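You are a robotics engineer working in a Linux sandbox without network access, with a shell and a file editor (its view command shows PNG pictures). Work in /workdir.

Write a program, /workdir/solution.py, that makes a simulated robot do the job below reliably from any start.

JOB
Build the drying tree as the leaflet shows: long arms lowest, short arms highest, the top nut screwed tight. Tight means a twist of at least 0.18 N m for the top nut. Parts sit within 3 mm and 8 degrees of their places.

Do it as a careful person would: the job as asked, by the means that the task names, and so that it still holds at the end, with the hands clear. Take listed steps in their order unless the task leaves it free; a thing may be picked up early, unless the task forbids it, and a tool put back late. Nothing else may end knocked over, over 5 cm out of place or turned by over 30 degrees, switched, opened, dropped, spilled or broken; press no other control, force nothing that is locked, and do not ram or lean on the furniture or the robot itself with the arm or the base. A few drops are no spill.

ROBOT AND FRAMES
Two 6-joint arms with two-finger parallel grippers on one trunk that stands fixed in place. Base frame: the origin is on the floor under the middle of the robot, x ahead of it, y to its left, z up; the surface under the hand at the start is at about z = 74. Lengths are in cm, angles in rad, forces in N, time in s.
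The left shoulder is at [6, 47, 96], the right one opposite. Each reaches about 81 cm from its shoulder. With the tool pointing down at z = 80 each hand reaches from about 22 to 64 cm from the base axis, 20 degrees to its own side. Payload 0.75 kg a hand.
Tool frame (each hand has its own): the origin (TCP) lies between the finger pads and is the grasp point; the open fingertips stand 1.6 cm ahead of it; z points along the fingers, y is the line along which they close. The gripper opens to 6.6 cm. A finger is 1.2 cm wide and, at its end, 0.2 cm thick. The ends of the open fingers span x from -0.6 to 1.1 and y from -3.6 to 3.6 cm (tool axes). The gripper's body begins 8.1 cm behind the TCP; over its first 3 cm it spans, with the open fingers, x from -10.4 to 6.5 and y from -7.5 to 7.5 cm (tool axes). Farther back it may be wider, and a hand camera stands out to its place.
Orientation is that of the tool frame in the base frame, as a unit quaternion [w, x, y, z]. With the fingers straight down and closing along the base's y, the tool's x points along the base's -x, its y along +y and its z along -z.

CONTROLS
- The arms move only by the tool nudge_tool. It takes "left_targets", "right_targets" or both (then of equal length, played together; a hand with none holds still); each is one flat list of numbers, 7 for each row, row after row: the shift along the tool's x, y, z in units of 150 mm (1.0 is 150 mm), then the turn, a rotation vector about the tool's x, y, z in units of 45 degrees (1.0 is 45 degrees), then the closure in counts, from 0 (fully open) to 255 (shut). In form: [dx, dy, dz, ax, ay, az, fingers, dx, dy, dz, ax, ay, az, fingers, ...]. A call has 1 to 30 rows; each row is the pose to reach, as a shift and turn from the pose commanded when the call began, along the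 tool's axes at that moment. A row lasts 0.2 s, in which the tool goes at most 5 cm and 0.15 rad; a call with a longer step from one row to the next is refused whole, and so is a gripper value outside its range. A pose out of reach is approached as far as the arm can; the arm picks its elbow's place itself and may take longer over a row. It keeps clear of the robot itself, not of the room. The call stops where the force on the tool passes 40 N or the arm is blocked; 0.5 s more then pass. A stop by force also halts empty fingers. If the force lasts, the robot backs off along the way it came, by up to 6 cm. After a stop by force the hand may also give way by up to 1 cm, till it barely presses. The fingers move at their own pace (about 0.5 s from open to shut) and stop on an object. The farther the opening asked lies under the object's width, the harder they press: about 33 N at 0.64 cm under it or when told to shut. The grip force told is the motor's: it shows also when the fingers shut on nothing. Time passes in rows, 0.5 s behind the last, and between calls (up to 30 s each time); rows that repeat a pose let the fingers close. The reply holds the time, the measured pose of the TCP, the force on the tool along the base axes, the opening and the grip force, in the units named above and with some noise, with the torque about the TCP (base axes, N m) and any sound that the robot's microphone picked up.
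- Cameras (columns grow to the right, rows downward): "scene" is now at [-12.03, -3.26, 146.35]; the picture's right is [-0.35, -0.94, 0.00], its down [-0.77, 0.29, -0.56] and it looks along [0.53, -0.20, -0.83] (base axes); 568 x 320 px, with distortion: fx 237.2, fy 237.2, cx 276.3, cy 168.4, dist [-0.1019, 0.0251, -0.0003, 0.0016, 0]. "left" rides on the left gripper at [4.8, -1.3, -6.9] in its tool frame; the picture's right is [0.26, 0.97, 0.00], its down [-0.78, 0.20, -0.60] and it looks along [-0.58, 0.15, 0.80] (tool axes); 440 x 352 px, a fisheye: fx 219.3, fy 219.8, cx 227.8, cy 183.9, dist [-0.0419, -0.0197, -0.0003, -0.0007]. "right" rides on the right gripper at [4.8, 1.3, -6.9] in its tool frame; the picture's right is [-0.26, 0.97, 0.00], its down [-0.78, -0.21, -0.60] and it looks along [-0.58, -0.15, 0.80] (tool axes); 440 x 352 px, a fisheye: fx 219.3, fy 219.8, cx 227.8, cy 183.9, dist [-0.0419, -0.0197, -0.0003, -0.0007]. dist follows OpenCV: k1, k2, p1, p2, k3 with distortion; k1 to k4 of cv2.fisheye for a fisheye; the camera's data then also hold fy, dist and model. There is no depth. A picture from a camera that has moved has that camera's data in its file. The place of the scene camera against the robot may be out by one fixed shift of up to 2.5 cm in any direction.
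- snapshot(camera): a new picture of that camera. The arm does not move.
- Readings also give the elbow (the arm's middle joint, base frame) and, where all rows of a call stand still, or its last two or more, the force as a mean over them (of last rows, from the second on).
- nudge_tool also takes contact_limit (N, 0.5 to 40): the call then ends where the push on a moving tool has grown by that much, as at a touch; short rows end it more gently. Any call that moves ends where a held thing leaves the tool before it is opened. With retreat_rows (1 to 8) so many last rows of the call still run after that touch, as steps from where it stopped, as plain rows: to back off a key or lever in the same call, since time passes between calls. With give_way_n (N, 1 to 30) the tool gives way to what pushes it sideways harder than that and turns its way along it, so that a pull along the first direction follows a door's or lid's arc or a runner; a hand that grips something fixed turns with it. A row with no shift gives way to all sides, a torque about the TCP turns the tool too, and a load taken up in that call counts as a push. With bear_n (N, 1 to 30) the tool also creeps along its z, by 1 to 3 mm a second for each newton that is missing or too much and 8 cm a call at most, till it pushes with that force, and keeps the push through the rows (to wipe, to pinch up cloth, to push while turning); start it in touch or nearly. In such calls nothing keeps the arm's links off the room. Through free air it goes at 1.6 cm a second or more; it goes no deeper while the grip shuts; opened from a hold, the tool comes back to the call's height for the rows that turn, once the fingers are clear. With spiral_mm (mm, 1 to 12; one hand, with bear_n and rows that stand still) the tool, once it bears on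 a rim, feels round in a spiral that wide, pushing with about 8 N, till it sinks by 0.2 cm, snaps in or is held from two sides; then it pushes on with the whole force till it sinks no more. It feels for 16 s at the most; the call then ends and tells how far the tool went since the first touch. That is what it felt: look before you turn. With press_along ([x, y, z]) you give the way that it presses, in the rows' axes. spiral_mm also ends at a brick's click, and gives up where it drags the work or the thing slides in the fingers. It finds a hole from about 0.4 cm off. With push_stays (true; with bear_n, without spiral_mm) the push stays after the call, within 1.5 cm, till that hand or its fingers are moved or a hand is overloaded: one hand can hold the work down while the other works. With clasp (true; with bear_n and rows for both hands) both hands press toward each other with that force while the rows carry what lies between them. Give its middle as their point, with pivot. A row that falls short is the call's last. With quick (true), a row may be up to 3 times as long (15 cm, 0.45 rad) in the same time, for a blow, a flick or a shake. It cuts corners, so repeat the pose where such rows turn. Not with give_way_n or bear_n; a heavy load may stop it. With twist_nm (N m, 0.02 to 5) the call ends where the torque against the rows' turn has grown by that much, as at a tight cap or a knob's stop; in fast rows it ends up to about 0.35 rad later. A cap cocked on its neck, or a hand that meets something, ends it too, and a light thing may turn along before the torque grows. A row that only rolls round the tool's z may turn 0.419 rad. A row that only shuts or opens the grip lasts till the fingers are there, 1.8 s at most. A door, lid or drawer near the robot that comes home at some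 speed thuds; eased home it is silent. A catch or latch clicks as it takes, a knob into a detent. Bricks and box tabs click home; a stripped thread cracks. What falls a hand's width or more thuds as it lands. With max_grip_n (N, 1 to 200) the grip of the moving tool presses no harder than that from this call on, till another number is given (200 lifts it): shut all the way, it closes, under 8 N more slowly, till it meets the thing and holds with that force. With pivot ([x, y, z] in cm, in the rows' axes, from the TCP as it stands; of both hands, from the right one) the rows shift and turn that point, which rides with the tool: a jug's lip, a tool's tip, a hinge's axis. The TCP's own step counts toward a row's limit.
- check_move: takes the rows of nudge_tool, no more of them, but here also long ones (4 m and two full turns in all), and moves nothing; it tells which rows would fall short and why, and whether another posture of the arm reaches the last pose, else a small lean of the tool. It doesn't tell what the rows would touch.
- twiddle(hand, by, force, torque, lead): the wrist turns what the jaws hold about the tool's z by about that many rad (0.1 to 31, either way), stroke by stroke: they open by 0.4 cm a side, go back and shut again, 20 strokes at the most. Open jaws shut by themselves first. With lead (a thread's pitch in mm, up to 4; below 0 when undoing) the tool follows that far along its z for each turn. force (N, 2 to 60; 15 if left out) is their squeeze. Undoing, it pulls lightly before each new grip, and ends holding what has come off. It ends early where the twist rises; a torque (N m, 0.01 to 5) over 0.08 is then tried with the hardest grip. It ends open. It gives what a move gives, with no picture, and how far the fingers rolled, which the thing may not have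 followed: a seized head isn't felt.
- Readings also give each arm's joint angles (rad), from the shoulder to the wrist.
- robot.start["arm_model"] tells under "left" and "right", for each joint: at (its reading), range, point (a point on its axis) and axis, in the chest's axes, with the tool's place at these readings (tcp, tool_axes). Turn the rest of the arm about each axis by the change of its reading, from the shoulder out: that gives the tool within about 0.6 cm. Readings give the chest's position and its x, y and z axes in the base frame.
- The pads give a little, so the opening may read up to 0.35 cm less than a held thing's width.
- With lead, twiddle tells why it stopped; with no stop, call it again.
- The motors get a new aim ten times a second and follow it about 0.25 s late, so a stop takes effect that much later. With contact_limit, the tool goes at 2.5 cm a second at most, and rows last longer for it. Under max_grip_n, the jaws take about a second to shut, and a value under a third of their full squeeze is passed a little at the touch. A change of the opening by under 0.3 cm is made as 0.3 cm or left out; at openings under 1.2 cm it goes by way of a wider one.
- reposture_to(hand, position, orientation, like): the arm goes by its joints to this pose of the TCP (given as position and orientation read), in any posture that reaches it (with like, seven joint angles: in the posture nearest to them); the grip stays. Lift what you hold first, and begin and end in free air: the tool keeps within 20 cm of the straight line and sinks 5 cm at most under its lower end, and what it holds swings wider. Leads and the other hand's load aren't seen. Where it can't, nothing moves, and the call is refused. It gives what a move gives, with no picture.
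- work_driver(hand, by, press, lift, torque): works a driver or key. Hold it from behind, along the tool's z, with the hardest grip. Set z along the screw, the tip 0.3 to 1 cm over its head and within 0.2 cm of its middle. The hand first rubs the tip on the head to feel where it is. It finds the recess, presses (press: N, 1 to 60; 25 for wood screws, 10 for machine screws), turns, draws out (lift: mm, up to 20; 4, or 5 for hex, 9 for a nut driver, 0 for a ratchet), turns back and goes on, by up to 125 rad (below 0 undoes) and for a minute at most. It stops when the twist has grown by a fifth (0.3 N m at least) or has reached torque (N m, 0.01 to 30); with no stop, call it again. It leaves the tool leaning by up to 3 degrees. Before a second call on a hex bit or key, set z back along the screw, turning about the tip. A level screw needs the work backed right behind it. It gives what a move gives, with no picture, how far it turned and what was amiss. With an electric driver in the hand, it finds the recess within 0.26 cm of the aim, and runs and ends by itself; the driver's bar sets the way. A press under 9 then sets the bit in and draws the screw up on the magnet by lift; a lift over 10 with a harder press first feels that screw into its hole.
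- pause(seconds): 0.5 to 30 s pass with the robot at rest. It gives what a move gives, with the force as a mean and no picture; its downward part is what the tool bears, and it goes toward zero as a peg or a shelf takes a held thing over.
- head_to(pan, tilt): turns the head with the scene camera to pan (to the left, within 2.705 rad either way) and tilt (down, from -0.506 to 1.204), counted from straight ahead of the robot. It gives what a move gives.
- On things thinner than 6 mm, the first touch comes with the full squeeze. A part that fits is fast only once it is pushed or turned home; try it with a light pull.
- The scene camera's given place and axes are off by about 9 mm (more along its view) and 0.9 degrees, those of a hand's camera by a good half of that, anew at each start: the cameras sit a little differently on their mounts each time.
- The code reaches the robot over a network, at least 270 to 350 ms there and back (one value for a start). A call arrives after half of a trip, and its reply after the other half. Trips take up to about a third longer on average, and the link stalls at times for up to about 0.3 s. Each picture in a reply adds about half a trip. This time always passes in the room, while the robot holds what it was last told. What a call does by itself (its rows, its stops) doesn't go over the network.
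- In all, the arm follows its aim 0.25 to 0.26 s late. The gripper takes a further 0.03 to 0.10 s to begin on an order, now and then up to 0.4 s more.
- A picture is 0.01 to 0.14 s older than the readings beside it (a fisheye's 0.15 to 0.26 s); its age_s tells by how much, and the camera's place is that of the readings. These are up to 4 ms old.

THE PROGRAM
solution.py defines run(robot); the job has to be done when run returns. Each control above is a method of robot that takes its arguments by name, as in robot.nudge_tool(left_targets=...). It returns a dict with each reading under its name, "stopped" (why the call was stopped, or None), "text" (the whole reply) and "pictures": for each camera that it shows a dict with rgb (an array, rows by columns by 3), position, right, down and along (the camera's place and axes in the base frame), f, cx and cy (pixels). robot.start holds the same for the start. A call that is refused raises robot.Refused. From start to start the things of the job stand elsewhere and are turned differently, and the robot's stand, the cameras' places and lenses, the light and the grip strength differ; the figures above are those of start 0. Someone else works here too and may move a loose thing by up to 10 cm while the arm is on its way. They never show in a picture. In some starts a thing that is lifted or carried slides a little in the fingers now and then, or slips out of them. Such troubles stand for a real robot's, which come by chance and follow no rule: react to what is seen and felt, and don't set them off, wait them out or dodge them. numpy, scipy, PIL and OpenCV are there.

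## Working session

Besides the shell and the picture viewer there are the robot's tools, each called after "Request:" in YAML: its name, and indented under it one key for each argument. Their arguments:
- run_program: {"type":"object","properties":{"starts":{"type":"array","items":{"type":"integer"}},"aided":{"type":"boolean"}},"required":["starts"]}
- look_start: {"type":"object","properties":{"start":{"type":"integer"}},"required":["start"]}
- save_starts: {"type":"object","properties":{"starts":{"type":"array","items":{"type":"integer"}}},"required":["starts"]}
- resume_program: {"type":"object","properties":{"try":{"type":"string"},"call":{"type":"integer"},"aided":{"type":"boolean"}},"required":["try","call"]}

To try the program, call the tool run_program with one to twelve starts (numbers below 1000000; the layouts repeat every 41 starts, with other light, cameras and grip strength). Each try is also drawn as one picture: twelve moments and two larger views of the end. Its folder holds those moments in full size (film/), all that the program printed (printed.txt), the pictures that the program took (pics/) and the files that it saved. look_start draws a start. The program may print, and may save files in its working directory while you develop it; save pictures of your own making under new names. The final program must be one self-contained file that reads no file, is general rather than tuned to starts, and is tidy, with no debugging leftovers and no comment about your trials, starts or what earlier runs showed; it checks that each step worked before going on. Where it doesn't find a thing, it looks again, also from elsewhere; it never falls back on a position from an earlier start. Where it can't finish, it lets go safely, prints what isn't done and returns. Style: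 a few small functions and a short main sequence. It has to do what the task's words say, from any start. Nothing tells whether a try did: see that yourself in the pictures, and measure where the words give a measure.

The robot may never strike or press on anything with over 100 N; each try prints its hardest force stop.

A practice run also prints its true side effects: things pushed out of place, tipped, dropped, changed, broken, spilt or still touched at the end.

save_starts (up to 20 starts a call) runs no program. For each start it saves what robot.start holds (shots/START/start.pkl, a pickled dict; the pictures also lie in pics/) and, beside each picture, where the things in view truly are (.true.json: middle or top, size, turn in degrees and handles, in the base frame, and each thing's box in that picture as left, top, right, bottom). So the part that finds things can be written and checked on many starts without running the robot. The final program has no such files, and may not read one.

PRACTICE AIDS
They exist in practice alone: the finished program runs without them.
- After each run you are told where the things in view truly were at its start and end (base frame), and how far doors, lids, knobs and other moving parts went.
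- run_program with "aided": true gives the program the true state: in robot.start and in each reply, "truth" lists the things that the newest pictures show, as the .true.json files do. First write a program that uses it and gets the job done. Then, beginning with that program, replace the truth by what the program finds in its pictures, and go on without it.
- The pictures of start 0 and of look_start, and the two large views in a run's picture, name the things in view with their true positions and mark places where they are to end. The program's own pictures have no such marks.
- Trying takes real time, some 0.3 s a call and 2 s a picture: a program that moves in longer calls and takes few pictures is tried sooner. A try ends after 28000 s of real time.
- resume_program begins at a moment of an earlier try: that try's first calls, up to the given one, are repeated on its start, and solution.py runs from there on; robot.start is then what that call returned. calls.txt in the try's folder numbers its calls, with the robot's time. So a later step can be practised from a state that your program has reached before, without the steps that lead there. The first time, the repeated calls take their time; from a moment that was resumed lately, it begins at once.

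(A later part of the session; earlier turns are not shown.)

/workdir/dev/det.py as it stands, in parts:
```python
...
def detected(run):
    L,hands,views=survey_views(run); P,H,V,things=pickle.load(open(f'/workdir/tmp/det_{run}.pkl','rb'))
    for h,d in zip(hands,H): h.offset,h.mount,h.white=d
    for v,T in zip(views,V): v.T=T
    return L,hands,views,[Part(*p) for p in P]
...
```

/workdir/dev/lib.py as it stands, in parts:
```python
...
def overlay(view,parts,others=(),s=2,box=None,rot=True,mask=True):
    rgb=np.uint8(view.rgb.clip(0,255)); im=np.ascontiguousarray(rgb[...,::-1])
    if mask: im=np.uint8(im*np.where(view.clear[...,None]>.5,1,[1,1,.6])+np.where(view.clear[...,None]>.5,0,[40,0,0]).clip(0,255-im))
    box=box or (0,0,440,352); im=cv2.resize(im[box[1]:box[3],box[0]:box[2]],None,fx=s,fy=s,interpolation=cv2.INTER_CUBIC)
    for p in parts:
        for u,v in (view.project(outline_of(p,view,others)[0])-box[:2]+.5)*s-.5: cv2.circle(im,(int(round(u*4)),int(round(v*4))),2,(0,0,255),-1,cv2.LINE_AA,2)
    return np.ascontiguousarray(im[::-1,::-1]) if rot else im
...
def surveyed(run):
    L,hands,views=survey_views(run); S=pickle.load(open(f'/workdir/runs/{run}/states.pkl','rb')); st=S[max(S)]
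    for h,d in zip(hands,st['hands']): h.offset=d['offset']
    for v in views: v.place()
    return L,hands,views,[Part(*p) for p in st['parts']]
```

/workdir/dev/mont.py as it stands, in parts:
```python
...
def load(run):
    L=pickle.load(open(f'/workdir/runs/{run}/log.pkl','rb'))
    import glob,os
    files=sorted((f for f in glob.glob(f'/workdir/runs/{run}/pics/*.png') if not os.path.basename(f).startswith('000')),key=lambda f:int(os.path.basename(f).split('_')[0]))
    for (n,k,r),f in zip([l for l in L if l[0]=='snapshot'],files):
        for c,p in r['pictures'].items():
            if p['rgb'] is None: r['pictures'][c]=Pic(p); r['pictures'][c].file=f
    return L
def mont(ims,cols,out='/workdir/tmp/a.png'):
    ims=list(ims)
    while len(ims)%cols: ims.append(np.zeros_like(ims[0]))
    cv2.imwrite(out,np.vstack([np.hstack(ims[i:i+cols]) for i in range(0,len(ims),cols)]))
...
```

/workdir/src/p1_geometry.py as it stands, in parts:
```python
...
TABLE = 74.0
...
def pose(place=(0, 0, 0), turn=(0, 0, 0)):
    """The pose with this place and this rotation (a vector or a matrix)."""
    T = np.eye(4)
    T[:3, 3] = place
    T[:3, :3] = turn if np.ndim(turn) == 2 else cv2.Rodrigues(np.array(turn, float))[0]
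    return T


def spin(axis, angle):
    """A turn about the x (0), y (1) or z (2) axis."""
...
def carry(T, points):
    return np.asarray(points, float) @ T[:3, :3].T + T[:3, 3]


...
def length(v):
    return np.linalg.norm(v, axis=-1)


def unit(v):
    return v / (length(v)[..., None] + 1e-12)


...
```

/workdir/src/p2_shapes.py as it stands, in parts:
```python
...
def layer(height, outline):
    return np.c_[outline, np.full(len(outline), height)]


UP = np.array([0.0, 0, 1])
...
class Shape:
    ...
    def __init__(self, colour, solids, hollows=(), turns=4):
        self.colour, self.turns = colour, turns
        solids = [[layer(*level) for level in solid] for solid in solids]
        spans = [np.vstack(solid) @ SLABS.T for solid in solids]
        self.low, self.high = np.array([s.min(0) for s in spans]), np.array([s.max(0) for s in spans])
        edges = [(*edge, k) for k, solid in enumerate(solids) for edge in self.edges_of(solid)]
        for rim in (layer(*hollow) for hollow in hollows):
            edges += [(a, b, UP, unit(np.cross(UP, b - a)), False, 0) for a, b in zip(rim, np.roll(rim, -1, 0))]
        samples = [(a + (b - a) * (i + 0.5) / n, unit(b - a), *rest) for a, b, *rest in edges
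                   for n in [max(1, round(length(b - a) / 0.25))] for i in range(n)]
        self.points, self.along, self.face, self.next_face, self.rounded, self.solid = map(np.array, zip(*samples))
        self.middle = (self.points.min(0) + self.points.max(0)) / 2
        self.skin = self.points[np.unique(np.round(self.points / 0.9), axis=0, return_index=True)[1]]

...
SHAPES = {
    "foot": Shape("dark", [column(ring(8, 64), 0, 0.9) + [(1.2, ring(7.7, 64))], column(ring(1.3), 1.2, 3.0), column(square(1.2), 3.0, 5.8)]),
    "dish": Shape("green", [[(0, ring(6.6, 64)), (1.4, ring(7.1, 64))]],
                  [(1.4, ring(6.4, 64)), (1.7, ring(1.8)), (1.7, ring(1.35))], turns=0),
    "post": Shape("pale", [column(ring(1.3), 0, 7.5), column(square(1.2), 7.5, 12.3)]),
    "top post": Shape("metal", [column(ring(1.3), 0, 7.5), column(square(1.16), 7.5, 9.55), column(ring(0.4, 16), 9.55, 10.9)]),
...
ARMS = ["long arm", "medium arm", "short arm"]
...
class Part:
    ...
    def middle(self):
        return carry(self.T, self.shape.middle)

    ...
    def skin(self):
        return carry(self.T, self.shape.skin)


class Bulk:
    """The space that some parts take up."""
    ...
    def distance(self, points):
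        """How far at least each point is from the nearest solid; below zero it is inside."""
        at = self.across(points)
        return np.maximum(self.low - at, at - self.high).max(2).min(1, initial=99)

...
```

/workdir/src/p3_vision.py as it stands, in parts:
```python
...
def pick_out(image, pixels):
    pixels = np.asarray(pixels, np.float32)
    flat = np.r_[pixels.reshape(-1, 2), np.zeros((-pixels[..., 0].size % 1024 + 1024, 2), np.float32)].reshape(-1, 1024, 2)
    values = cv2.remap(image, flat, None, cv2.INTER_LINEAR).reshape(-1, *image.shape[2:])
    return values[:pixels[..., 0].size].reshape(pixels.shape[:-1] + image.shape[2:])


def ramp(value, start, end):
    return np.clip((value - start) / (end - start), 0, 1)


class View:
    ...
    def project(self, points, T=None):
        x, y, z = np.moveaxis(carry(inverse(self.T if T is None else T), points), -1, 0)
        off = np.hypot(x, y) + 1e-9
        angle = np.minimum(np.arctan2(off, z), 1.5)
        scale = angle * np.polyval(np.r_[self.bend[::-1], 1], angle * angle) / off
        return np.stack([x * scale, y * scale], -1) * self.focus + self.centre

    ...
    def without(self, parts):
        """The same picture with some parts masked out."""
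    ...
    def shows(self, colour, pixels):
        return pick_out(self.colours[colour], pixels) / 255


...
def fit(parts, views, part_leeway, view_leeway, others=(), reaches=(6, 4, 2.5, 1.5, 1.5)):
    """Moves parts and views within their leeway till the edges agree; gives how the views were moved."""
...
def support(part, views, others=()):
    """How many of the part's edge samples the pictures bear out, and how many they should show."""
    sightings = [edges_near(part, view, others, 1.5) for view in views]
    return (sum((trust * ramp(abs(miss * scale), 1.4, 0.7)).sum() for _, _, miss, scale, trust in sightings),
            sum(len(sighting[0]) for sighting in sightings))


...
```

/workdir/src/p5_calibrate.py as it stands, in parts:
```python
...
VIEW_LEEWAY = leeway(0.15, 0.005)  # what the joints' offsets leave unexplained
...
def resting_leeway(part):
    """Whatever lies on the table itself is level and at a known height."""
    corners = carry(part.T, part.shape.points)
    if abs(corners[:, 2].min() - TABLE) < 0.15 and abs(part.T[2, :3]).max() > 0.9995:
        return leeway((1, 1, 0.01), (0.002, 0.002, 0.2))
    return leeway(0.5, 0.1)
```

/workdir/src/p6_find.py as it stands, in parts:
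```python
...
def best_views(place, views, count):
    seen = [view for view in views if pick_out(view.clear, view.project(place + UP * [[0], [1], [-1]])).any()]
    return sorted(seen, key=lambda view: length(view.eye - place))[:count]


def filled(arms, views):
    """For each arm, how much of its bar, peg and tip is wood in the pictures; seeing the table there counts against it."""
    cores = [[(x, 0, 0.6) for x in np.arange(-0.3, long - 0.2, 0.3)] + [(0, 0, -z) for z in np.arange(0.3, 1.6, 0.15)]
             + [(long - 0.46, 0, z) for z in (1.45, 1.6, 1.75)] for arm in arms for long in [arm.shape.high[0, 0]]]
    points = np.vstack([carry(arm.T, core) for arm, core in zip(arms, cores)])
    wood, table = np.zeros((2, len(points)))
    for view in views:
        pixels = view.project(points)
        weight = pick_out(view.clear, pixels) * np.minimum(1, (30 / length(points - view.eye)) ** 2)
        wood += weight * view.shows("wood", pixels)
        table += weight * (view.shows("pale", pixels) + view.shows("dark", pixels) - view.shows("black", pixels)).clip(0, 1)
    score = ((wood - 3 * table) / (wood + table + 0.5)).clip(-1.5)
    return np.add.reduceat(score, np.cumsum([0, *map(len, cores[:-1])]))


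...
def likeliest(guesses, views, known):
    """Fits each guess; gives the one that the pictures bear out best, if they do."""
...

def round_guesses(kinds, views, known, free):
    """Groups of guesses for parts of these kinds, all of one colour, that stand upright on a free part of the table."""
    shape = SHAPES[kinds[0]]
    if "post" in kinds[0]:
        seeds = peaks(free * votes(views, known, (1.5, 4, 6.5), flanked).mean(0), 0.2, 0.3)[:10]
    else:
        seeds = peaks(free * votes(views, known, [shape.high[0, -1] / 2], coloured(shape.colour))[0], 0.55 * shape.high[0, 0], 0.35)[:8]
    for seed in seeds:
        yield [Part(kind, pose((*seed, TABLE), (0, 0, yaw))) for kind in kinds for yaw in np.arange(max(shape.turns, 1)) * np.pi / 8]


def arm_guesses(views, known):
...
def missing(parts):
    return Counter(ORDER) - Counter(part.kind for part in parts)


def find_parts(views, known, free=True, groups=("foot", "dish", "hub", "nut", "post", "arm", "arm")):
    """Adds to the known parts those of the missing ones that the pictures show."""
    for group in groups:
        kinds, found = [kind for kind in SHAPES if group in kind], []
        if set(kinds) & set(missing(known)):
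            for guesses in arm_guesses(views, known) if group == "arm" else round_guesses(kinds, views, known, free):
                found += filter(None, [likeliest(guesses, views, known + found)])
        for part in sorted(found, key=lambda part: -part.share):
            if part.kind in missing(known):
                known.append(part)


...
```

```bash
cd /workdir/dev; cat > /workdir/tmp/q3.py <<'E'
import sys; sys.path.insert(0,'/workdir/dev')
from det import *
import lib
for s in (2,17):
    run=f'031_start{s}'; L,hands,views,P=detected(run); K=[p for p in P if 'arm' not in p.kind]
    print(run)
    for rnd in range(2):
        found=[]
        for guesses in arm_guesses(views,K):
            m=guesses[0].middle if guesses else None
            b=likeliest(guesses,views,K+found)
            if b is None: print('  none',m,[ (g.kind,round(g.share,2)) for g in guesses]); continue
            bv=best_views(b.middle,views,8); n=len(np.arange(-0.3, b.shape.high[0,0] - 0.2, 0.3))+12
            print('  ',b.kind,b.middle,'zmin',round(b.skin[:,2].min(),2),'up',b.T[2,:3],'share',round(b.share,2),'filled',round(filled([b],bv)[0]/n,2),round(filled([b],[v.without(K+found) for v in bv])[0]/n,2),'dist',round(Bulk(K+found).distance(b.skin).min(),2)); found.append(b)
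        for part in sorted(found,key=lambda p:-p.share):
            if part.kind in missing(K): K.append(part)
        if not missing(K): break
E
python3 /workdir/tmp/q3.py
```

```text
031_start2
   long arm [28.58 12.7  76.73] zmin 74.81 up [-0. -0.  1.] share 0.86 filled 0.91 0.91 dist 10.99
   long arm [28.9   5.31 74.93] zmin 74.14 up [-0.03  1.   -0.  ] share 0.71 filled 0.93 0.93 dist 3.33
   long arm [ 30.22 -31.86  76.6 ] zmin 74.69 up [-0.    0.01  1.  ] share 0.87 filled 0.93 0.93 dist 6.13
   long arm [ 30.58 -28.26  76.58] zmin 74.67 up [-0.    0.01  1.  ] share 0.86 filled 0.93 0.93 dist 2.49
   medium arm [26.81 -3.37 74.68] zmin 74.11 up [-0.  1.  0.] share 0.84 filled 0.94 0.94 dist 2.76
  none [ 25.38 -34.07  74.28] [('medium arm', np.float64(0.26)), ('long arm', np.float64(0.2)), ('medium arm', np.float64(0.23)), ('medium arm', np.float64(0.26))]
   medium arm [30.76 19.78 76.62] zmin 74.7 up [-0.    0.01  1.  ] share 0.79 filled 0.94 0.94 dist 6.12
   medium arm [ 28.39 -35.32  76.59] zmin 74.66 up [-0.    0.01  1.  ] share 0.86 filled 0.92 0.92 dist 2.49
  none [ 30.22 -31.88  76.62] [('long arm', np.float64(0.0)), ('long arm', np.float64(0.64)), ('long arm', np.float64(0.47)), ('medium arm', np.float64(0.43))]
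   medium arm [ 28.04 -38.93  76.56] zmin 74.62 up [0.   0.01 1.  ] share 0.81 filled 0.93 0.93 dist 2.49
   short arm [ 25.86 -45.98  76.61] zmin 74.66 up [0. 0. 1.] share 0.81 filled 0.93 0.93 dist 6.1
  none [ 27.44 -30.37  78.59] [('short arm', np.float64(0.37)), ('medium arm', np.float64(0.42)), ('short arm', np.float64(0.39)), ('short arm', np.float64(0.25))]
  none [ 25.7  -29.54  74.36] [('medium arm', np.float64(0.27)), ('medium arm', np.float64(0.16)), ('medium arm', np.float64(0.19)), ('medium arm', np.float64(0.07))]
  none [34.35  3.08 75.12] [('short arm', np.float64(0.81)), ('short arm', np.float64(0.75)), ('short arm', np.float64(0.68)), ('short arm', np.float64(0.65))]
   short arm [32.87 26.85 76.6 ] zmin 74.69 up [-0.    0.02  1.  ] share 0.8 filled 0.94 0.94 dist 6.09
  none [ 27.49 -38.7   76.13] [('medium arm', np.float64(0.48)), ('medium arm', np.float64(0.57)), ('short arm', np.float64(0.23)), ('short arm', np.float64(0.2))]
  none [30.85 19.99 77.16] [('medium arm', np.float64(0.71)), ('medium arm', np.float64(0.78)), ('short arm', np.float64(0.62)), ('medium arm', np.float64(0.46))]
   short arm [ 46.56 -59.58  74.55] zmin 73.98 up [0. 1. 0.] share 0.85 filled 0.92 0.92 dist 9.98
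  none [ 30.09 -27.99  75.91] [('long arm', np.float64(0.0)), ('long arm', np.float64(0.63)), ('long arm', np.float64(0.07)), ('long arm', np.float64(0.44))]
  none [ 28.28 -33.25  78.83] [('short arm', np.float64(0.42)), ('medium arm', np.float64(0.27)), ('short arm', np.float64(0.42)), ('medium arm', np.float64(0.41))]
  none [28.3  12.85 77.01] [('long arm', np.float64(0.65)), ('long arm', np.float64(0.79)), ('medium arm', np.float64(0.67)), ('medium arm', np.float64(0.54))]
  none [ 28.17 -35.23  76.35] [('medium arm', np.float64(0.78)), ('medium arm', np.float64(0.64)), ('medium arm', np.float64(0.29)), ('short arm', np.float64(0.46))]
  none [ 27.58 -35.73  77.51] [('medium arm', np.float64(0.84)), ('short arm', np.float64(0.48)), ('short arm', np.float64(0.44)), ('medium arm', np.float64(0.35))]
  none [ 25.86 -45.98  76.62] [('short arm', np.float64(0.0)), ('short arm', np.float64(0.66)), ('short arm', np.float64(0.45)), ('short arm', np.float64(0.41))]
  none [26.82 -3.31 74.85] [('medium arm', np.float64(0.33)), ('medium arm', np.float64(0.57)), ('short arm', np.float64(0.55)), ('medium arm', np.float64(0.3))]
  none [32.87 26.83 76.6 ] [('short arm', np.float64(0.0)), ('short arm', np.float64(0.58)), ('short arm', np.float64(0.3)), ('short arm', np.float64(0.41))]
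  none [ 24.41 -37.99  74.71] [('medium arm', np.float64(0.28)), ('medium arm', np.float64(0.22)), ('medium arm', np.float64(0.3)), ('short arm', np.float64(0.03))]
  none [ 30.31 -28.45  76.8 ] [('long arm', np.float64(0.31)), ('medium arm', np.float64(0.29)), ('long arm', np.float64(0.23)), ('long arm', np.float64(0.46))]
  none [28.39 12.82 77.44] [('long arm', np.float64(0.78)), ('long arm', np.float64(0.61)), ('medium arm', np.float64(0.7)), ('medium arm', np.float64(0.3))]
  none [28.75  5.43 75.22] [('long arm', np.float64(0.48)), ('long arm', np.float64(0.31)), ('long arm', np.float64(0.44)), ('medium arm', np.float64(0.52))]
  none [30.54 19.54 77.5 ] [('medium arm', np.float64(0.76)), ('short arm', np.float64(0.61)), ('medium arm', np.float64(0.58)), ('short arm', np.float64(0.55))]
  none [ 25.12 -37.64  75.14] [('medium arm', np.float64(0.25)), ('medium arm', np.float64(0.36)), ('long arm', np.float64(0.09)), ('short arm', np.float64(0.37))]
  none [ 28.03 -29.21  78.53] [('short arm', np.float64(0.37)), ('medium arm', np.float64(0.41)), ('short arm', np.float64(0.35)), ('medium arm', np.float64(0.23))]
  none None []
  none [ 46.55 -59.55  74.55] [('short arm', np.float64(0.0)), ('short arm', np.float64(0.22)), ('medium arm', np.float64(0.12)), ('medium arm', np.float64(0.17))]
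  none [34.13  3.1  75.66] [('short arm', np.float64(0.82)), ('short arm', np.float64(0.68)), ('short arm', np.float64(0.74)), ('short arm', np.float64(0.65))]
  none [ 25.79 -38.82  77.15] [('short arm', np.float64(0.2)), ('short arm', np.float64(0.47)), ('medium arm', np.float64(0.2)), ('long arm', np.float64(0.58))]
  none [23.88 19.98 75.07] [('short arm', np.float64(0.02)), ('medium arm', np.float64(0.02)), ('medium arm', np.float64(0.02)), ('short arm', np.float64(0.04))]
  none [22.96 15.74 75.72] [('medium arm', np.float64(0.15)), ('medium arm', np.float64(0.1)), ('medium arm', np.float64(0.1)), ('medium arm', np.float64(0.1))]
  none [ 27.22 -29.05  75.69] [('short arm', np.float64(0.21)), ('short arm', np.float64(0.3)), ('short arm', np.float64(0.26)), ('short arm', np.float64(0.23))]
  none [30.11  4.25 74.8 ] [('short arm', np.float64(0.27)), ('short arm', np.float64(0.24)), ('short arm', np.float64(0.29)), ('short arm', np.float64(0.23))]
  none [ 21.2  -45.11  76.12] [('short arm', np.float64(0.17)), ('short arm', np.float64(0.02)), ('medium arm', np.float64(0.15)), ('short arm', np.float64(0.07))]
  none [19.24 23.87 76.55] [('medium arm', np.float64(0.08)), ('short arm', np.float64(0.09)), ('medium arm', np.float64(0.03)), ('short arm', np.float64(0.03))]
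  none [ 26.3  -32.24  75.18] [('medium arm', np.float64(0.22)), ('long arm', np.float64(0.09)), ('medium arm', np.float64(0.16)), ('medium arm', np.float64(0.18))]
   short arm [ 28.08 -36.14  78.9 ] zmin 77.02 up [0.   0.16 0.99] share 0.46 filled 0.36 -0.81 dist -0.28
  none [32.74 27.79 75.55] [('short arm', np.float64(0.4)), ('short arm', np.float64(0.21)), ('short arm', np.float64(0.56)), ('short arm', np.float64(0.1))]
031_start17
   medium arm [32.25 40.88 76.58] zmin 74.63 up [0.   0.03 1.  ] share 0.85 filled 0.93 0.93 dist 11.6
   long arm [ 39.5  -17.49  76.63] zmin 74.69 up [-0.   -0.02  1.  ] share 0.85 filled 0.93 0.93 dist 4.68
   long arm [33.89 33.63 76.58] zmin 74.64 up [-0.   -0.03  1.  ] share 0.85 filled 0.93 0.93 dist 6.05
   long arm [33.96 30.05 76.58] zmin 74.66 up [-0.  0.  1.] share 0.82 filled 0.93 0.93 dist 2.46
   medium arm [31.98 26.65 75.59] zmin 73.08 up [-0.07  0.02 -1.  ] share 0.57 filled 0.48 0.35 dist 0.21
   medium arm [32.33 37.26 76.59] zmin 74.66 up [0.   0.02 1.  ] share 0.85 filled 0.94 0.94 dist 2.47
  none [33.95 33.63 76.47] [('long arm', np.float64(0.95)), ('long arm', np.float64(0.62)), ('medium arm', np.float64(0.86)), ('long arm', np.float64(0.38))]
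   medium arm [33.28 -0.69 74.58] zmin 73.97 up [ 0.01  1.   -0.  ] share 0.84 filled 0.93 0.93 dist 4.98
   medium arm [ 47.26 -18.19  74.5 ] zmin 73.89 up [ 0.01  1.   -0.  ] share 0.86 filled 0.92 0.89 dist 1.47
   long arm [ 29.61 -10.82  74.62] zmin 74.05 up [-0.  1.  0.] share 0.9 filled 0.92 0.92 dist 1.4
   short arm [36.19 61.32 74.64] zmin 74.07 up [-0.  1.  0.] share 0.81 filled 0.91 0.91 dist 14.91
   short arm [ 42.82 -49.6   74.5 ] zmin 73.91 up [-0.01  1.    0.  ] share 0.83 filled 0.92 0.92 dist 8.2
  none [32.38 37.2  77.5 ] [('medium arm', np.float64(0.67)), ('short arm', np.float64(0.2)), ('short arm', np.float64(0.45)), ('medium arm', np.float64(0.52))]
   short arm [ 35.75 -31.77  76.59] zmin 74.65 up [0.   0.01 1.  ] share 0.84 filled 0.94 0.94 dist 4.38
  none [33.95 29.96 76.73] [('long arm', np.float64(0.0)), ('long arm', np.float64(0.61)), ('long arm', np.float64(0.53)), ('medium arm', np.float64(0.4))]
  none [32.52 37.77 75.37] [('medium arm', np.float64(0.61)), ('medium arm', np.float64(0.55)), ('short arm', np.float64(0.41)), ('short arm', np.float64(0.42))]
  none [ 29.56 -10.85  74.37] [('long arm', np.float64(0.0)), ('long arm', np.float64(0.57)), ('medium arm', np.float64(0.43)), ('short arm', np.float64(0.13))]
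  none [33.7  33.76 75.28] [('long arm', np.float64(0.52)), ('medium arm', np.float64(0.25)), ('medium arm', np.float64(0.63)), ('long arm', np.float64(0.54))]
  none [31.02 33.71 77.86] [('short arm', np.float64(0.76)), ('medium arm', np.float64(0.79)), ('short arm', np.float64(0.46)), ('short arm', np.float64(0.74))]
  none [ 39.5  -17.49  76.57] [('long arm', np.float64(0.0)), ('long arm', np.float64(0.67)), ('long arm', np.float64(0.6)), ('medium arm', np.float64(0.33))]
  none [32.43 26.83 75.03] [('medium arm', np.float64(0.46)), ('short arm', np.float64(0.41)), ('short arm', np.float64(0.74)), ('medium arm', np.float64(0.24))]
  none [32.24 40.83 76.96] [('medium arm', np.float64(0.84)), ('medium arm', np.float64(0.69)), ('short arm', np.float64(0.56)), ('medium arm', np.float64(0.6))]
  none [ 42.8  -49.58  74.65] [('short arm', np.float64(0.89)), ('short arm', np.float64(0.47)), ('short arm', np.float64(0.76)), ('short arm', np.float64(0.61))]
  none [ 47.28 -18.22  74.51] [('medium arm', np.float64(0.64)), ('medium arm', np.float64(0.4)), ('short arm', np.float64(0.44)), ('long arm', np.float64(0.26))]
  none [34.06 29.97 76.02] [('long arm', np.float64(0.5)), ('long arm', np.float64(0.66)), ('medium arm', np.float64(0.41)), ('long arm', np.float64(0.77))]
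  none [33.18 -0.86 74.49] [('medium arm', np.float64(0.59)), ('medium arm', np.float64(0.45)), ('short arm', np.float64(0.38)), ('long arm', np.float64(0.08))]
  none [36.06 61.18 74.97] [('short arm', np.float64(0.92)), ('short arm', np.float64(0.44)), ('short arm', np.float64(0.27)), ('short arm', np.float64(0.18))]
  none [30.1  37.52 75.22] [('short arm', np.float64(0.09)), ('medium arm', np.float64(0.11)), ('medium arm', np.float64(0.11)), ('medium arm', np.float64(0.05))]
  none [ 39.37 -17.42  77.1 ] [('long arm', np.float64(0.31)), ('medium arm', np.float64(0.8)), ('medium arm', np.float64(0.51)), ('long arm', np.float64(0.71))]
  none [32.55 31.56 78.57] [('short arm', np.float64(0.17)), ('short arm', np.float64(0.18)), ('short arm', np.float64(0.15)), ('short arm', np.float64(0.15))]
  none [33.4  26.07 75.52] [('short arm', np.float64(0.72)), ('short arm', np.float64(0.32)), ('medium arm', np.float64(0.57)), ('short arm', np.float64(0.72))]
   short arm [32.54 40.52 78.64] zmin 76.76 up [-0.   0.1  1. ] share 0.54 filled 0.09 -0.21 dist -0.29
  none [ 35.66 -31.79  76.84] [('short arm', np.float64(0.66)), ('short arm', np.float64(0.64)), ('short arm', np.float64(0.28)), ('short arm', np.float64(0.5))]
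  none [32.41 37.26 76.54] [('medium arm', np.float64(0.81)), ('medium arm', np.float64(0.64)), ('short arm', np.float64(0.87)), ('short arm', np.float64(0.52))]
  none [ 39.53 -17.47  76.88] [('long arm', np.float64(0.05)), ('long arm', np.float64(0.72)), ('long arm', np.float64(0.69)), ('medium arm', np.float64(0.61))]
```

```bash
cd /workdir/dev; cat > /workdir/tmp/q3.py <<'E'
import sys; sys.path.insert(0,'/workdir/dev')
from det import *
ims=[]
for s,c in ((2,(32,4,75)),(17,(29,25,75))):
    run=f'031_start{s}'; L,hands,views,P=detected(run); P=surveyed(run)[3]; c=np.array(c,float)
    near=[p for p in P if 'arm' in p.kind and length(p.middle-c)<8]
    for p in near: print(p.kind,p.middle,p.T[2,:3],p.skin[:,2].min(),[round(Bulk([o]).distance(p.skin).min(),2) for o in near])
    for v in best_views(c,views,4):
        u,w=np.int32(v.project(c)).clip(70,[370,282]); ims.append(overlay(v,[],(),3,(u-65,w-65,u+65,w+65)))
    for v in best_views(c,views,4):
        u,w=np.int32(v.project(c)).clip(70,[370,282]); ims.append(overlay(v,near,P,3,(u-65,w-65,u+65,w+65)))
mont(ims,4)
E
python3 /workdir/tmp/q3.py
```

```text
long arm [28.95  5.28 74.75] [-0.02  1.   -0.02] 73.96000678399353 [np.float64(-0.0), np.float64(0.12)]
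short arm [34.11  2.92 75.29] [0.16 0.32 0.93] 72.71000933960447 [np.float64(0.13), np.float64(-0.0)]
long arm [33.92 30.06 76.56] [-0.    0.01  1.  ] 74.65209476021514 [np.float64(-0.0), np.float64(0.5)]
short arm [33.37 26.05 75.03] [-0.07  1.   -0.03] 74.05408909618211 [np.float64(0.47), np.float64(-0.0)]
```

View /workdir/tmp/a.png

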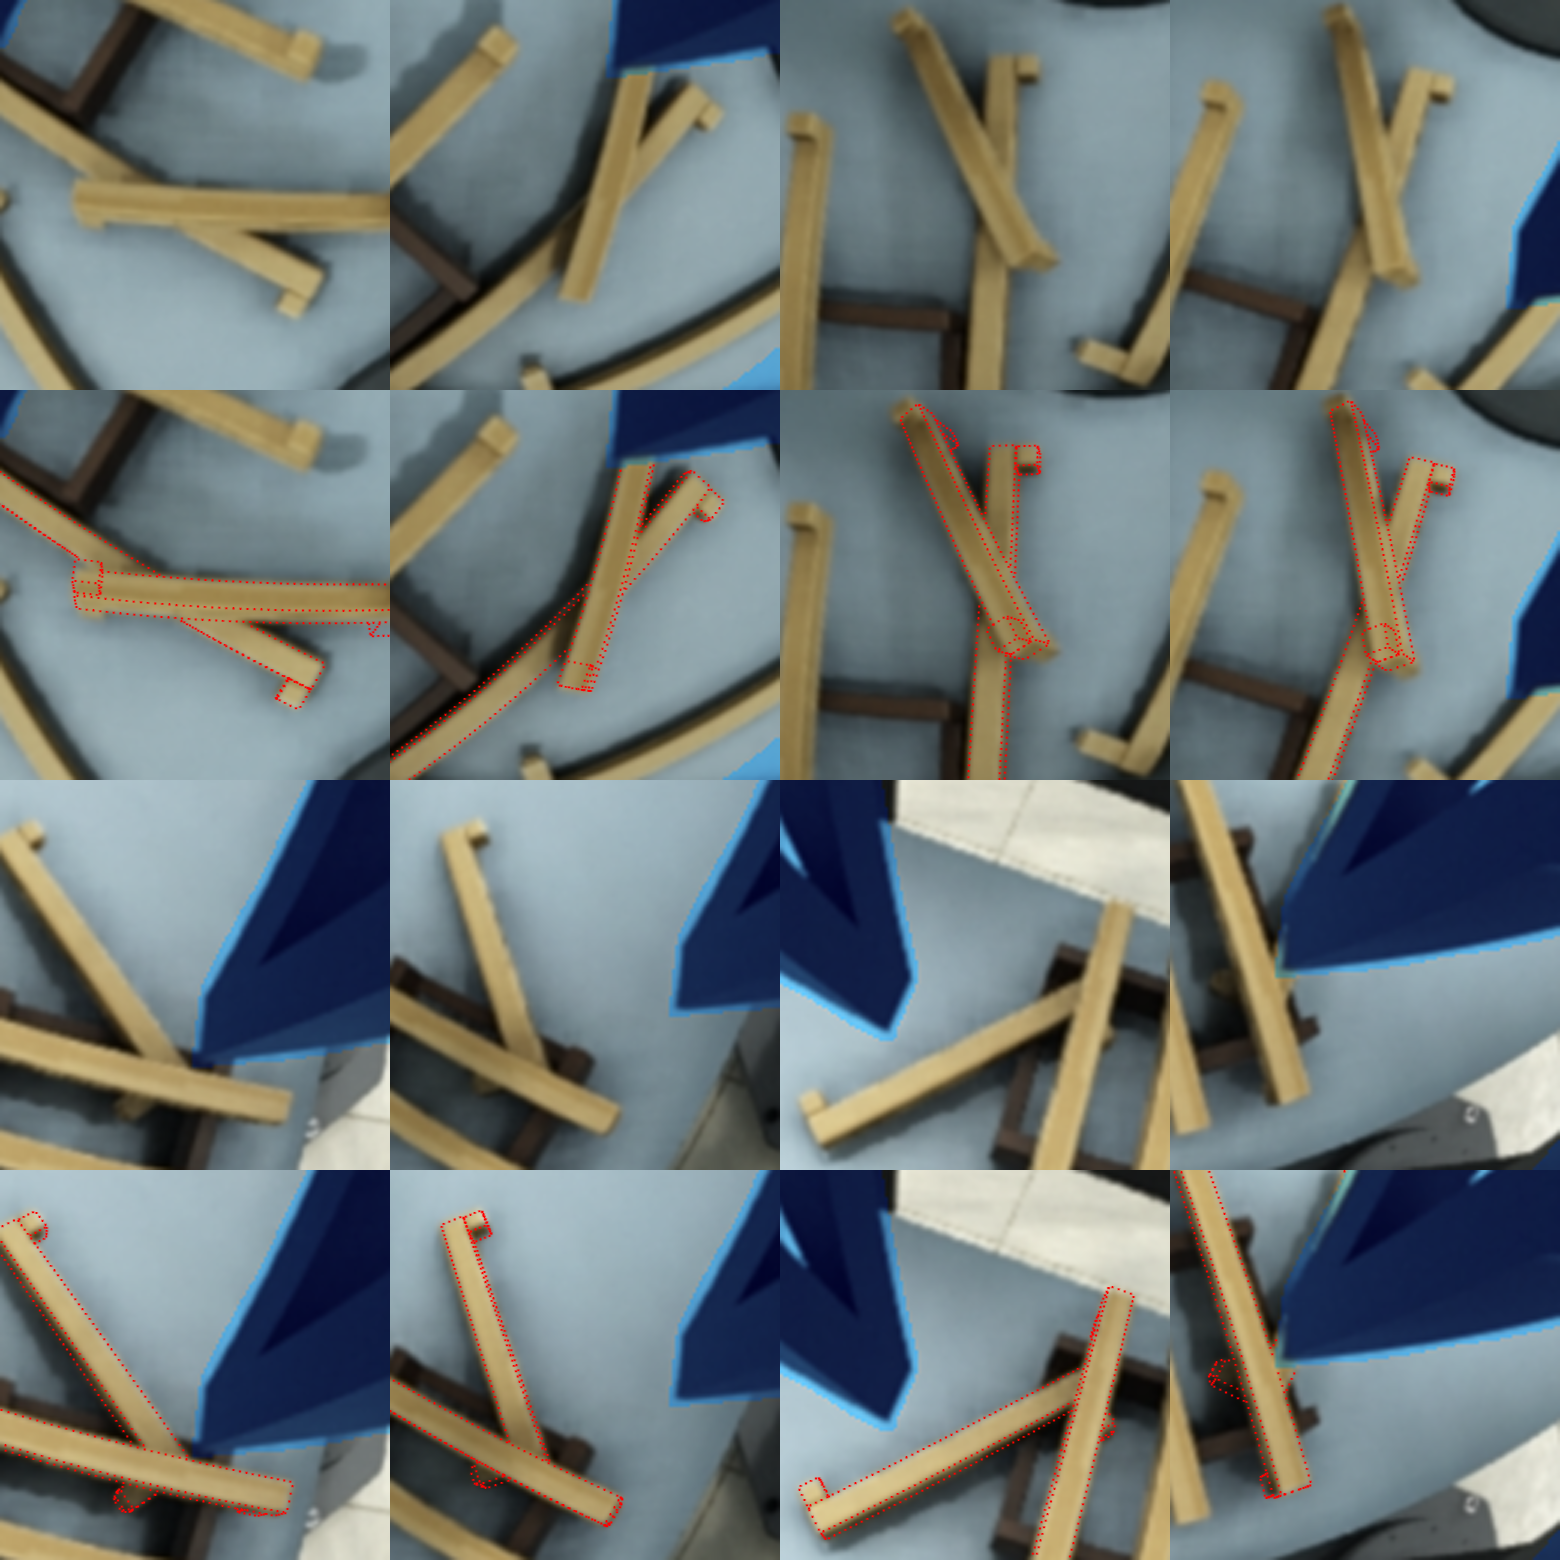

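```bash
cd /workdir; cat > dev/sub.py <<'E'
def sub(f,a,b):
    f='/workdir/src/'+f if '/' not in f else f
    s=open(f).read(); assert s.count(a)==1,(f,a,s.count(a)); open(f,'w').write(s.replace(a,b))
def between(f,a,b,new):
    f='/workdir/src/'+f if '/' not in f else f
    s=open(f).read(); i=s.index(a); j=s.index(b,i+1) if b else len(s); open(f,'w').write(s[:i]+new+s[j:])
E
cd dev; python3 - <<'E'
from sub import *
between('p6_find.py','def filled(','def round_guesses(','''@cache
def core_of(kind):
    """Points along the middle of an arm's bar, peg and tip."""
    long = SHAPES[kind].high[0, 0]
    return np.array([(x, 0, 0.6) for x in np.arange(-0.3, long - 0.2, 0.3)] + [(0, 0, -z) for z in np.arange(0.3, 1.6, 0.15)]
                    + [(long - 0.46, 0, z) for z in (1.45, 1.6, 1.75)])


def filled(arms, views):
    """For each arm, how much of its core is wood in the pictures; seeing the table there, or being under it, counts against it."""
    cores = [carry(arm.T, core_of(arm.kind)) for arm in arms]
    points = np.vstack(cores)
    wood, table = np.zeros((2, len(points)))
    for view in views:
        pixels = view.project(points)
        weight = pick_out(view.clear, pixels) * np.minimum(1, (30 / length(points - view.eye)) ** 2)
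        wood += weight * view.shows("wood", pixels)
        table += weight * (view.shows("pale", pixels) + view.shows("dark", pixels) - view.shows("black", pixels)).clip(0, 1)
    score = ((wood - 3 * table) / (wood + table + 0.5)).clip(-1.5) - 2 * ramp(points[:, 2], TABLE, TABLE - 0.5)
    return np.add.reduceat(score, np.cumsum([0, *map(len, cores[:-1])]))


def arms_along(middle, way, views):
    """The likeliest ways in which an arm lies along a line."""
    side, found = unit(np.cross(UP, way)), []
    for kind, flip, roll in itertools.product(ARMS, (0, np.pi), np.arange(8) * np.pi / 4):
        T = pose(middle, np.c_[way, side, np.cross(way, side)]) @ spin(2, flip) @ spin(0, roll)
        arms = [Part(kind, T @ pose((slide - SHAPES[kind].middle[0], 0, -0.6))) for slide in np.arange(-11, 12) * 0.3]
        if arms[11].skin[:, 2].min() > TABLE - 0.9:
            found.append(max(zip(filled(arms, views), arms), key=lambda pair: pair[0]))
    return [arm for _, arm in sorted(found, key=lambda pair: -pair[0])[:5]]


def likeliest(guesses, views, known):
    """Fits each guess; gives the one that the pictures bear out best, if they do."""
    def merit(guess, reaches, view_leeway):
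        its_views = [copy(view) for view in views]
        fit([guess], its_views, [resting_leeway(guess)], view_leeway, known, reaches)
        good, seen = support(guess, its_views, known)
        wood = filled([guess], its_views)[0] if "arm" in guess.kind else 0
        guess.share = good / max(seen, 150) * ("arm" not in guess.kind or wood > 0.72 * len(core_of(guess.kind)))
        return good - 0.45 * seen + 25 * wood

    if guesses:
        views = best_views(guesses[0].middle, views, 8)
        guesses = sorted(guesses, key=lambda guess: -merit(guess, (6, 3), []))[:3]
        best = max(guesses, key=lambda guess: merit(guess, (3, 2, 1.5), [VIEW_LEEWAY / 3] * len(views)))
        if best.share > 0.45 and Bulk(known).distance(carry(best.T, best.shape.inner)).min() > -0.1:
            return best


''')
sub('p2_shapes.py','''        self.skin = self''','''        self.inner = np.vstack([np.linspace(0.8 * solid[0].mean(0) + 0.2 * solid[-1].mean(0), solid[-1].mean(0), 3, endpoint=False)
                                for solid in solids])
        self.skin = self''')
sub('p6_find.py','''                found += filter(None, [likeliest(guesses, views, known + found)])
''','''                found += filter(None, [likeliest(guesses, views, known + found)])
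                if group == "arm" and not set(kinds) & set(missing(known + found)):
                    break
''')
E
grep -n "inner" ../src/*.py
```

```text
../src/p2_shapes.py:40:        self.inner = np.vstack([np.linspace(0.8 * solid[0].mean(0) + 0.2 * solid[-1].mean(0), solid[-1].mean(0), 3, endpoint=False)
../src/p6_find.py:122:        if best.share > 0.45 and Bulk(known).distance(carry(best.T, best.shape.inner)).min() > -0.1:
```

```bash
cd /workdir/dev; python3 - <<'E'
from sub import *
between('p2_shapes.py','        self.inner = ','        self.skin = ','''        self.inner = np.array([np.vstack(solid).mean(0) for solid in solids])
''')
E
export OMP_NUM_THREADS=1 OPENBLAS_NUM_THREADS=1; (python3 det.py 031_start{2,0,1,3} 010_start{40,37} & python3 det.py 031_start{17,4,5,6} 010_start{2,17}; wait)
python3 - <<'E'
from lib import *
for run in ('031_start2','031_start17','010_start2','010_start17','010_start40','031_start3'):
    P=[Part(*p) for p in pickle.load(open(f'/workdir/tmp/det_{run}.pkl','rb'))[0]]
    print(run,[(p.kind,p.middle,p.T[2,:3],round(p.skin[:,2].min(),2)) for p in P if 'arm' in p.kind and abs(p.T[2,:3]).max()<.998])
E
```

```text
031_start2 45s {} [] nut [array([ 67.77, -43.55])] low []
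031_start17 62s {} [] nut [array([ 55.68, -45.2 ])] low [('foot', np.float64(0.57))]
031_start0 44s {} [] nut [array([ 53.16, -20.31])] low []
031_start1 40s {} [] nut [array([ 61.83, -45.38])] low []
031_start4 69s {'long arm': 1, 'medium arm': 1, 'short arm': 2} ['BAD long arm [30.5, -14.0, 76.5] d=[0.08 3.59 0.15] tilt 2/0 yaw 0', 'BAD medium arm [45.5, -33.4, 74.6] d=[-2.5  14.77  0.03] tilt 90/90 yaw 77'] nut [array([ 54.8 , -35.36])] low [('foot', np.float64(0.58)), ('hub', np.float64(0.59)), ('hub', np.float64(0.52))]
031_start5 46s {} [] nut [array([ 33.96, -50.18])] low []
031_start3 49s {} ['BAD medium arm [28.6, -29.9, 76.5] d=[0.98 0.08 1.05] tilt 179/0 yaw 0'] nut [array([ 50.24, -35.55])] low [('nut', np.float64(0.58))]
010_start40 34s {} [] nut [array([ 51.  , -49.79])] low []
031_start6 45s {} [] nut [array([ 45.74, -42.25])] low []
010_start37 54s {'short arm': 1} [] nut [array([ 54.77, -57.13])] low [('foot', np.float64(0.56))]
010_start2 67s {'hub': 1, 'long arm': 1} ['BAD long arm [30.1, -28.4, 76.5] d=[ 0.27 -3.45  0.02] tilt 0/0 yaw 1', 'BAD hub [25.6, -61.9, 75.0] d=[22.32 21.71  0.02] tilt 0/0 yaw 38'] nut [array([ 67.87, -43.48])] low [('foot', np.float64(0.59))]
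010_start17 52s {'short arm': 1} [] nut [array([ 55.8, -45.1])] low [('foot', np.float64(0.58))]
031_start2 [('short arm', array([34.08,  2.95, 75.31]), array([-0.16, -0.3 ,  0.94]), np.float64(74.08))]
031_start17 [('short arm', array([33.38, 26.05, 75.04]), array([-0.07,  1.  , -0.03]), np.float64(74.07))]
010_start2 [('short arm', array([34.12,  3.05, 75.35]), array([-0.16, -0.28,  0.95]), np.float64(74.12))]
010_start17 [('short arm', array([ 43.01, -49.48,  74.5 ]), array([0.  , 1.  , 0.07]), np.float64(73.92))]
010_start40 [('long arm', array([31.62, 12.23, 75.02]), array([-0.05,  1.  ,  0.05]), np.float64(73.98))]
031_start3 [('long arm', array([24.04,  5.49, 75.66]), array([-0.1 , -0.99,  0.06]), np.float64(74.16))]
```

```bash
cd /workdir/dev; cat > /workdir/tmp/q3.py <<'E'
import sys; sys.path.insert(0,'/workdir/dev')
from det import *
for run in sys.argv[1:]:
    L,hands,views,P=detected(run); K=[p for p in P if 'arm' not in p.kind]
    print(run); found=[]
    for k,guesses in enumerate(arm_guesses(views,K)):
        if k>15: break
        g0=[(g.kind[0],g.T[2,1:3].round(1).tolist()) for g in guesses]
        b=likeliest(guesses,views,K+found)
        bv=best_views(guesses[0].middle,views,8) if guesses else []
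        if b is None: print('  none',guesses and guesses[0].middle,[(g.kind[0],g.T[2,1:3].round(1).tolist(),round(float(g.share),2),round(float(filled([g],bv)[0]/len(core_of(g.kind))),2)) for g in guesses]); continue
        print('  ',b.kind,b.middle,'up',b.T[2,:3],'share',round(b.share,2),'filled',round(filled([b],bv)[0]/len(core_of(b.kind)),2),g0 if abs(b.T[2,1:3].max()-1)>.02 else ''); found.append(b)
E
python3 /workdir/tmp/q3.py 031_start4 > /workdir/tmp/o1 & python3 /workdir/tmp/q3.py 031_start3; wait; cat /workdir/tmp/o1
```

```text
031_start3
   long arm [ 31.5  -26.43  76.66] up [-0.   -0.02  1.  ] share 0.85 filled 0.94 
   medium arm [ 29.57 -29.84  76.66] up [-0.   -0.02  1.  ] share 0.82 filled 0.93 
   long arm [ 31.92 -22.82  76.67] up [-0.   -0.01  1.  ] share 0.84 filled 0.93 
   long arm [24.08  5.47 75.73] up [-0.1  -0.99  0.09] share 0.9 filled 0.93 [('l', [-1.0, -0.0]), ('l', [-0.7, 0.7]), ('l', [-0.7, -0.7]), ('l', [-0.0, 1.0]), ('l', [0.0, -1.0])]
  none [24.2   5.4  76.24] [('l', [-0.9, -0.5], 0.37, 0.91), ('l', [-0.1, -1.0], 0.34, 0.81), ('l', [-1.0, 0.1], 0.87, 0.93), ('l', [-1.0, 0.2], 0.82, 0.93), ('l', [0.1, 1.0], 0.74, 0.84)]
  none [ 22.18 -30.77  76.2 ] [('l', [-0.0, -1.0], 0.25, 0.75), ('l', [-0.0, 1.0], 0.24, 0.71), ('l', [-1.0, -0.0], 0.24, 0.76), ('l', [-0.7, 0.7], 0.16, 0.72), ('l', [1.0, 0.0], 0.0, 0.62)]
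   short arm [30.48 35.81 76.56] up [-0.01 -0.    1.  ] share 0.81 filled 0.94 
   medium arm [31.87 32.19 76.59] up [-0.01  0.02  1.  ] share 0.85 filled 0.93 
   medium arm [ 29.16 -33.39  76.67] up [-0.    0.01  1.  ] share 0.82 filled 0.93 
  none [ 31.47 -26.38  76.66] [('l', [0.0, 1.0], 0.64, 0.94), ('l', [-0.0, -1.0], 0.65, 0.94), ('l', [-0.0, -1.0], 0.8, 0.93), ('l', [-0.5, 0.9], 0.41, 0.93), ('l', [0.6, 0.8], 0.29, 0.9)]
  none [ 22.02 -32.55  76.76] [('m', [-0.1, -1.0], 0.23, 0.76), ('m', [-1.0, 0.0], 0.0, 0.64), ('m', [-0.5, 0.8], 0.16, 0.73), ('m', [-0.6, -0.8], 0.0, 0.7), ('m', [0.6, -0.8], 0.2, 0.74)]
   short arm [ 26.82 -40.39  76.62] up [ 0. -0.  1.] share 0.79 filled 0.93 
   long arm [30.94  6.47 74.62] up [-0.  1.  0.] share 0.85 filled 0.93 
   short arm [ 27.25 -36.8   76.65] up [ 0.   -0.01  1.  ] share 0.81 filled 0.91 
   medium arm [31.79 28.55 76.6 ] up [-0.01 -0.    1.  ] share 0.84 filled 0.93 
  none [ 34.12 -28.76  75.46] [('s', [0.1, -1.0], 0.0, 0.32), ('s', [-0.7, 0.7], 0.0, 0.29), ('s', [0.7, -0.7], 0.0, 0.14), ('s', [1.0, 0.0], 0.0, 0.05), ('s', [-0.0, -1.0], 0.0, 0.62)]
031_start4
  none [ 30.62 -14.04  77.69] [('l', [-0.0, -1.0], 0.0, 0.7), ('l', [-0.0, 1.0], 0.0, 0.7), ('m', [-0.0, -1.0], 0.67, 0.81), ('l', [0.0, -1.0], 0.0, 0.68), ('m', [-0.0, 1.0], 0.73, 0.79)]
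   long arm [28.49 25.12 74.56] up [-0.  1.  0.] share 0.74 filled 0.87 
   long arm [ 30.56 -10.43  76.69] up [-0.01  0.01  1.  ] share 0.78 filled 0.75 
   short arm [ 27.66 -28.5   76.55] up [-0.   -0.04  1.  ] share 0.69 filled 0.76 
  none [ 45.82 -33.45  74.59] [('m', [1.0, 0.0], 0.0, 0.69), ('m', [1.0, -0.0], 0.0, 0.48), ('s', [1.0, 0.0], 0.0, 0.55), ('m', [1.0, -0.0], 0.0, 0.69), ('m', [0.0, -1.0], 0.0, 0.48)]
   medium arm [ 43.   -18.62  74.62] up [ 0. -1. -0.] share 0.69 filled 0.81 [('m', [-1.0, -0.0]), ('m', [-0.7, -0.7]), ('m', [-1.0, -0.0]), ('m', [0.0, -1.0]), ('m', [-0.7, -0.7])]
   medium arm [29.72 39.33 76.67] up [-0. -0.  1.] share 0.77 filled 0.82 
   long arm [31.24 35.68 76.65] up [-0.   -0.06  1.  ] share 0.75 filled 0.79 
   medium arm [29.68 42.92 76.68] up [-0.   -0.01  1.  ] share 0.8 filled 0.83 
  none [ 27.63 -24.87  77.41] [('s', [-0.1, -1.0], 0.0, 0.7), ('s', [-0.0, 1.0], 0.0, 0.76), ('s', [0.8, 0.6], 0.3, 0.76), ('s', [0.0, 1.0], 0.0, 0.69), ('s', [0.1, 1.0], 0.0, 0.69)]
  none [] []
  none [28.09 50.15 76.69] [('s', [0.0, 1.0], 0.0, 0.72), ('s', [0.0, -1.0], 0.0, 0.64), ('s', [-0.0, 1.0], 0.0, 0.46), ('s', [0.7, 0.7], 0.0, 0.33), ('s', [-0.7, 0.7], 0.0, 0.43)]
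  none [25.38 42.02 74.6 ] [('l', [0.0, 1.0], 0.0, 0.16), ('l', [0.7, -0.7], 0.0, 0.38), ('l', [0.0, -1.0], 0.0, 0.39), ('l', [0.7, 0.6], 0.0, -0.38), ('l', [-0.8, 0.6], 0.0, 0.12)]
  none [27.65 57.39 74.69] [('s', [1.0, 0.0], 0.0, 0.65), ('s', [0.9, -0.3], 0.0, 0.67), ('s', [-0.0, -1.0], 0.0, 0.36), ('s', [-0.0, -1.0], 0.0, 0.51), ('s', [1.0, 0.0], 0.0, 0.52)]
  none [ 30.57 -10.45  77.33] [('l', [0.0, -1.0], 0.53, 0.82), ('l', [-0.1, 1.0], 0.7, 0.79), ('l', [-0.2, -1.0], 0.67, 0.85), ('l', [0.6, 0.8], 0.0, 0.65), ('m', [-0.0, 1.0], 0.0, 0.64)]
  none [] []
```

```bash
cd /workdir/dev; cat > /workdir/tmp/q4.py <<'E'
import sys; sys.path.insert(0,'/workdir/dev')
from det import *
for s in (0,1,2,3,4,5,6,17):
    run=f'031_start{s}'; L,hands,views,P=surveyed(run)
    for h in hands:
        out={}
        for name,pts in (('wood',np.vstack([carry(p.T,core_of(p.kind)[2:-14]) for p in P if 'arm' in p.kind])),('table',layer(74,np.mgrid[30:62:2,-55:55:2].reshape(2,-1).T))):
            vals=[]
            for v in views:
                if v.hand is not h: continue
                px=v.project(pts); ok=(pick_out((v.without(P) if name=='table' else v).clear,px)>.99)&(length(pts-v.eye)<36)
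                r,g,b=np.log((pick_out(v.rgb,px)[ok]+8)/(h.white+8)).T; vals.append(np.c_[r-b,g-(r+b)/2,(r+g+b)/3,v.shows('wood',px)[ok]])
            out[name]=np.percentile(np.vstack(vals),(10,50,90),axis=0).T
        print(s,h.side,h.white.round(),'wood',*out['wood'],'table',*out['table'][:3])
E
python3 /workdir/tmp/q4.py
```

```text
0 left [163. 174. 173.] wood [0.5  0.62 0.72] [0.08 0.11 0.13] [-0.42 -0.15  0.01] [1. 1. 1.] table [-0.05 -0.03 -0.01] [-0.    0.    0.02] [-0.47  0.02  0.12]
0 right [146. 163. 167.] wood [0.47 0.59 0.74] [0.07 0.1  0.12] [-0.6  -0.1   0.07] [1. 1. 1.] table [-0.09 -0.04 -0.01] [-0.01 -0.    0.02] [-0.73 -0.05  0.15]
1 left [132. 152. 164.] wood [0.58 0.67 0.76] [0.07 0.09 0.11] [-0.37 -0.17 -0.01] [1. 1. 1.] table [-0.06 -0.03 -0.  ] [-0.    0.    0.01] [-0.38  0.04  0.12]
1 right [146. 164. 173.] wood [0.52 0.62 0.71] [0.06 0.09 0.11] [-0.38 -0.07  0.08] [1. 1. 1.] table [-0.08 -0.05 -0.01] [-0.01 -0.    0.01] [-0.41 -0.04  0.12]
2 left [124. 143. 148.] wood [0.6  0.73 0.82] [0.08 0.11 0.13] [-0.42 -0.17  0.02] [1. 1. 1.] table [-0.05 -0.03 -0.01] [-0.    0.    0.01] [-0.35  0.03  0.13]
2 right [138. 156. 161.] wood [0.57 0.68 0.76] [0.07 0.09 0.11] [-0.32 -0.1   0.06] [1. 1. 1.] table [-0.06 -0.03 -0.01] [-0.01  0.    0.01] [-0.27 -0.    0.12]
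3 left [108. 120. 123.] wood [0.66 0.74 0.82] [0.08 0.1  0.12] [-0.49 -0.22 -0.05] [1. 1. 1.] table [-0.05 -0.03 -0.01] [-0.    0.    0.01] [-0.39  0.02  0.13]
3 right [137. 150. 152.] wood [0.6  0.7  0.76] [0.07 0.09 0.11] [-0.33 -0.06  0.05] [1. 1. 1.] table [-0.06 -0.03 -0.01] [-0.01 -0.    0.01] [-0.28  0.02  0.14]
4 left [178. 188. 196.] wood [0.39 0.47 0.55] [0.06 0.08 0.1 ] [-0.31 -0.05  0.05] [0.85 1.   1.  ] table [-0.12 -0.06 -0.04] [-0.    0.01  0.02] [-0.37  0.04  0.12]
4 right [172. 192. 201.] wood [0.39 0.46 0.57] [0.05 0.07 0.09] [-0.29 -0.02  0.07] [0.83 1.   1.  ] table [-0.08 -0.02  0.01] [-0.    0.    0.01] [-0.3   0.02  0.11]
5 left [173. 186. 198.] wood [0.52 0.63 0.73] [0.07 0.09 0.11] [-0.66 -0.25 -0.07] [1. 1. 1.] table [-0.06 -0.02 -0.  ] [-0.   -0.    0.01] [-0.35  0.02  0.11]
5 right [162. 172. 178.] wood [0.44 0.54 0.64] [0.06 0.08 0.1 ] [-0.37 -0.05  0.05] [1. 1. 1.] table [-0.08 -0.04 -0.01] [-0.01 -0.    0.01] [-0.39 -0.02  0.11]
6 left [159. 169. 172.] wood [0.54 0.64 0.74] [0.09 0.11 0.13] [-0.6  -0.2  -0.04] [1. 1. 1.] table [-0.04 -0.02 -0.  ] [-0.    0.    0.01] [-0.23  0.02  0.11]
6 right [137. 143. 140.] wood [0.49 0.58 0.66] [0.07 0.1  0.12] [-0.29 -0.05  0.06] [1. 1. 1.] table [-0.08 -0.04 -0.02] [-0.01 -0.    0.01] [-0.3  -0.01  0.1 ]
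17 left [158. 175. 181.] wood [0.52 0.62 0.7 ] [0.07 0.09 0.11] [-0.45 -0.1   0.05] [1. 1. 1.] table [-0.07 -0.04 -0.01] [-0.    0.    0.01] [-0.27  0.05  0.14]
17 right [154. 167. 167.] wood [0.48 0.57 0.66] [0.06 0.09 0.11] [-0.28 -0.06  0.07] [1. 1. 1.] table [-0.05 -0.02  0.01] [-0.01 -0.    0.01] [-0.51 -0.01  0.12]
```

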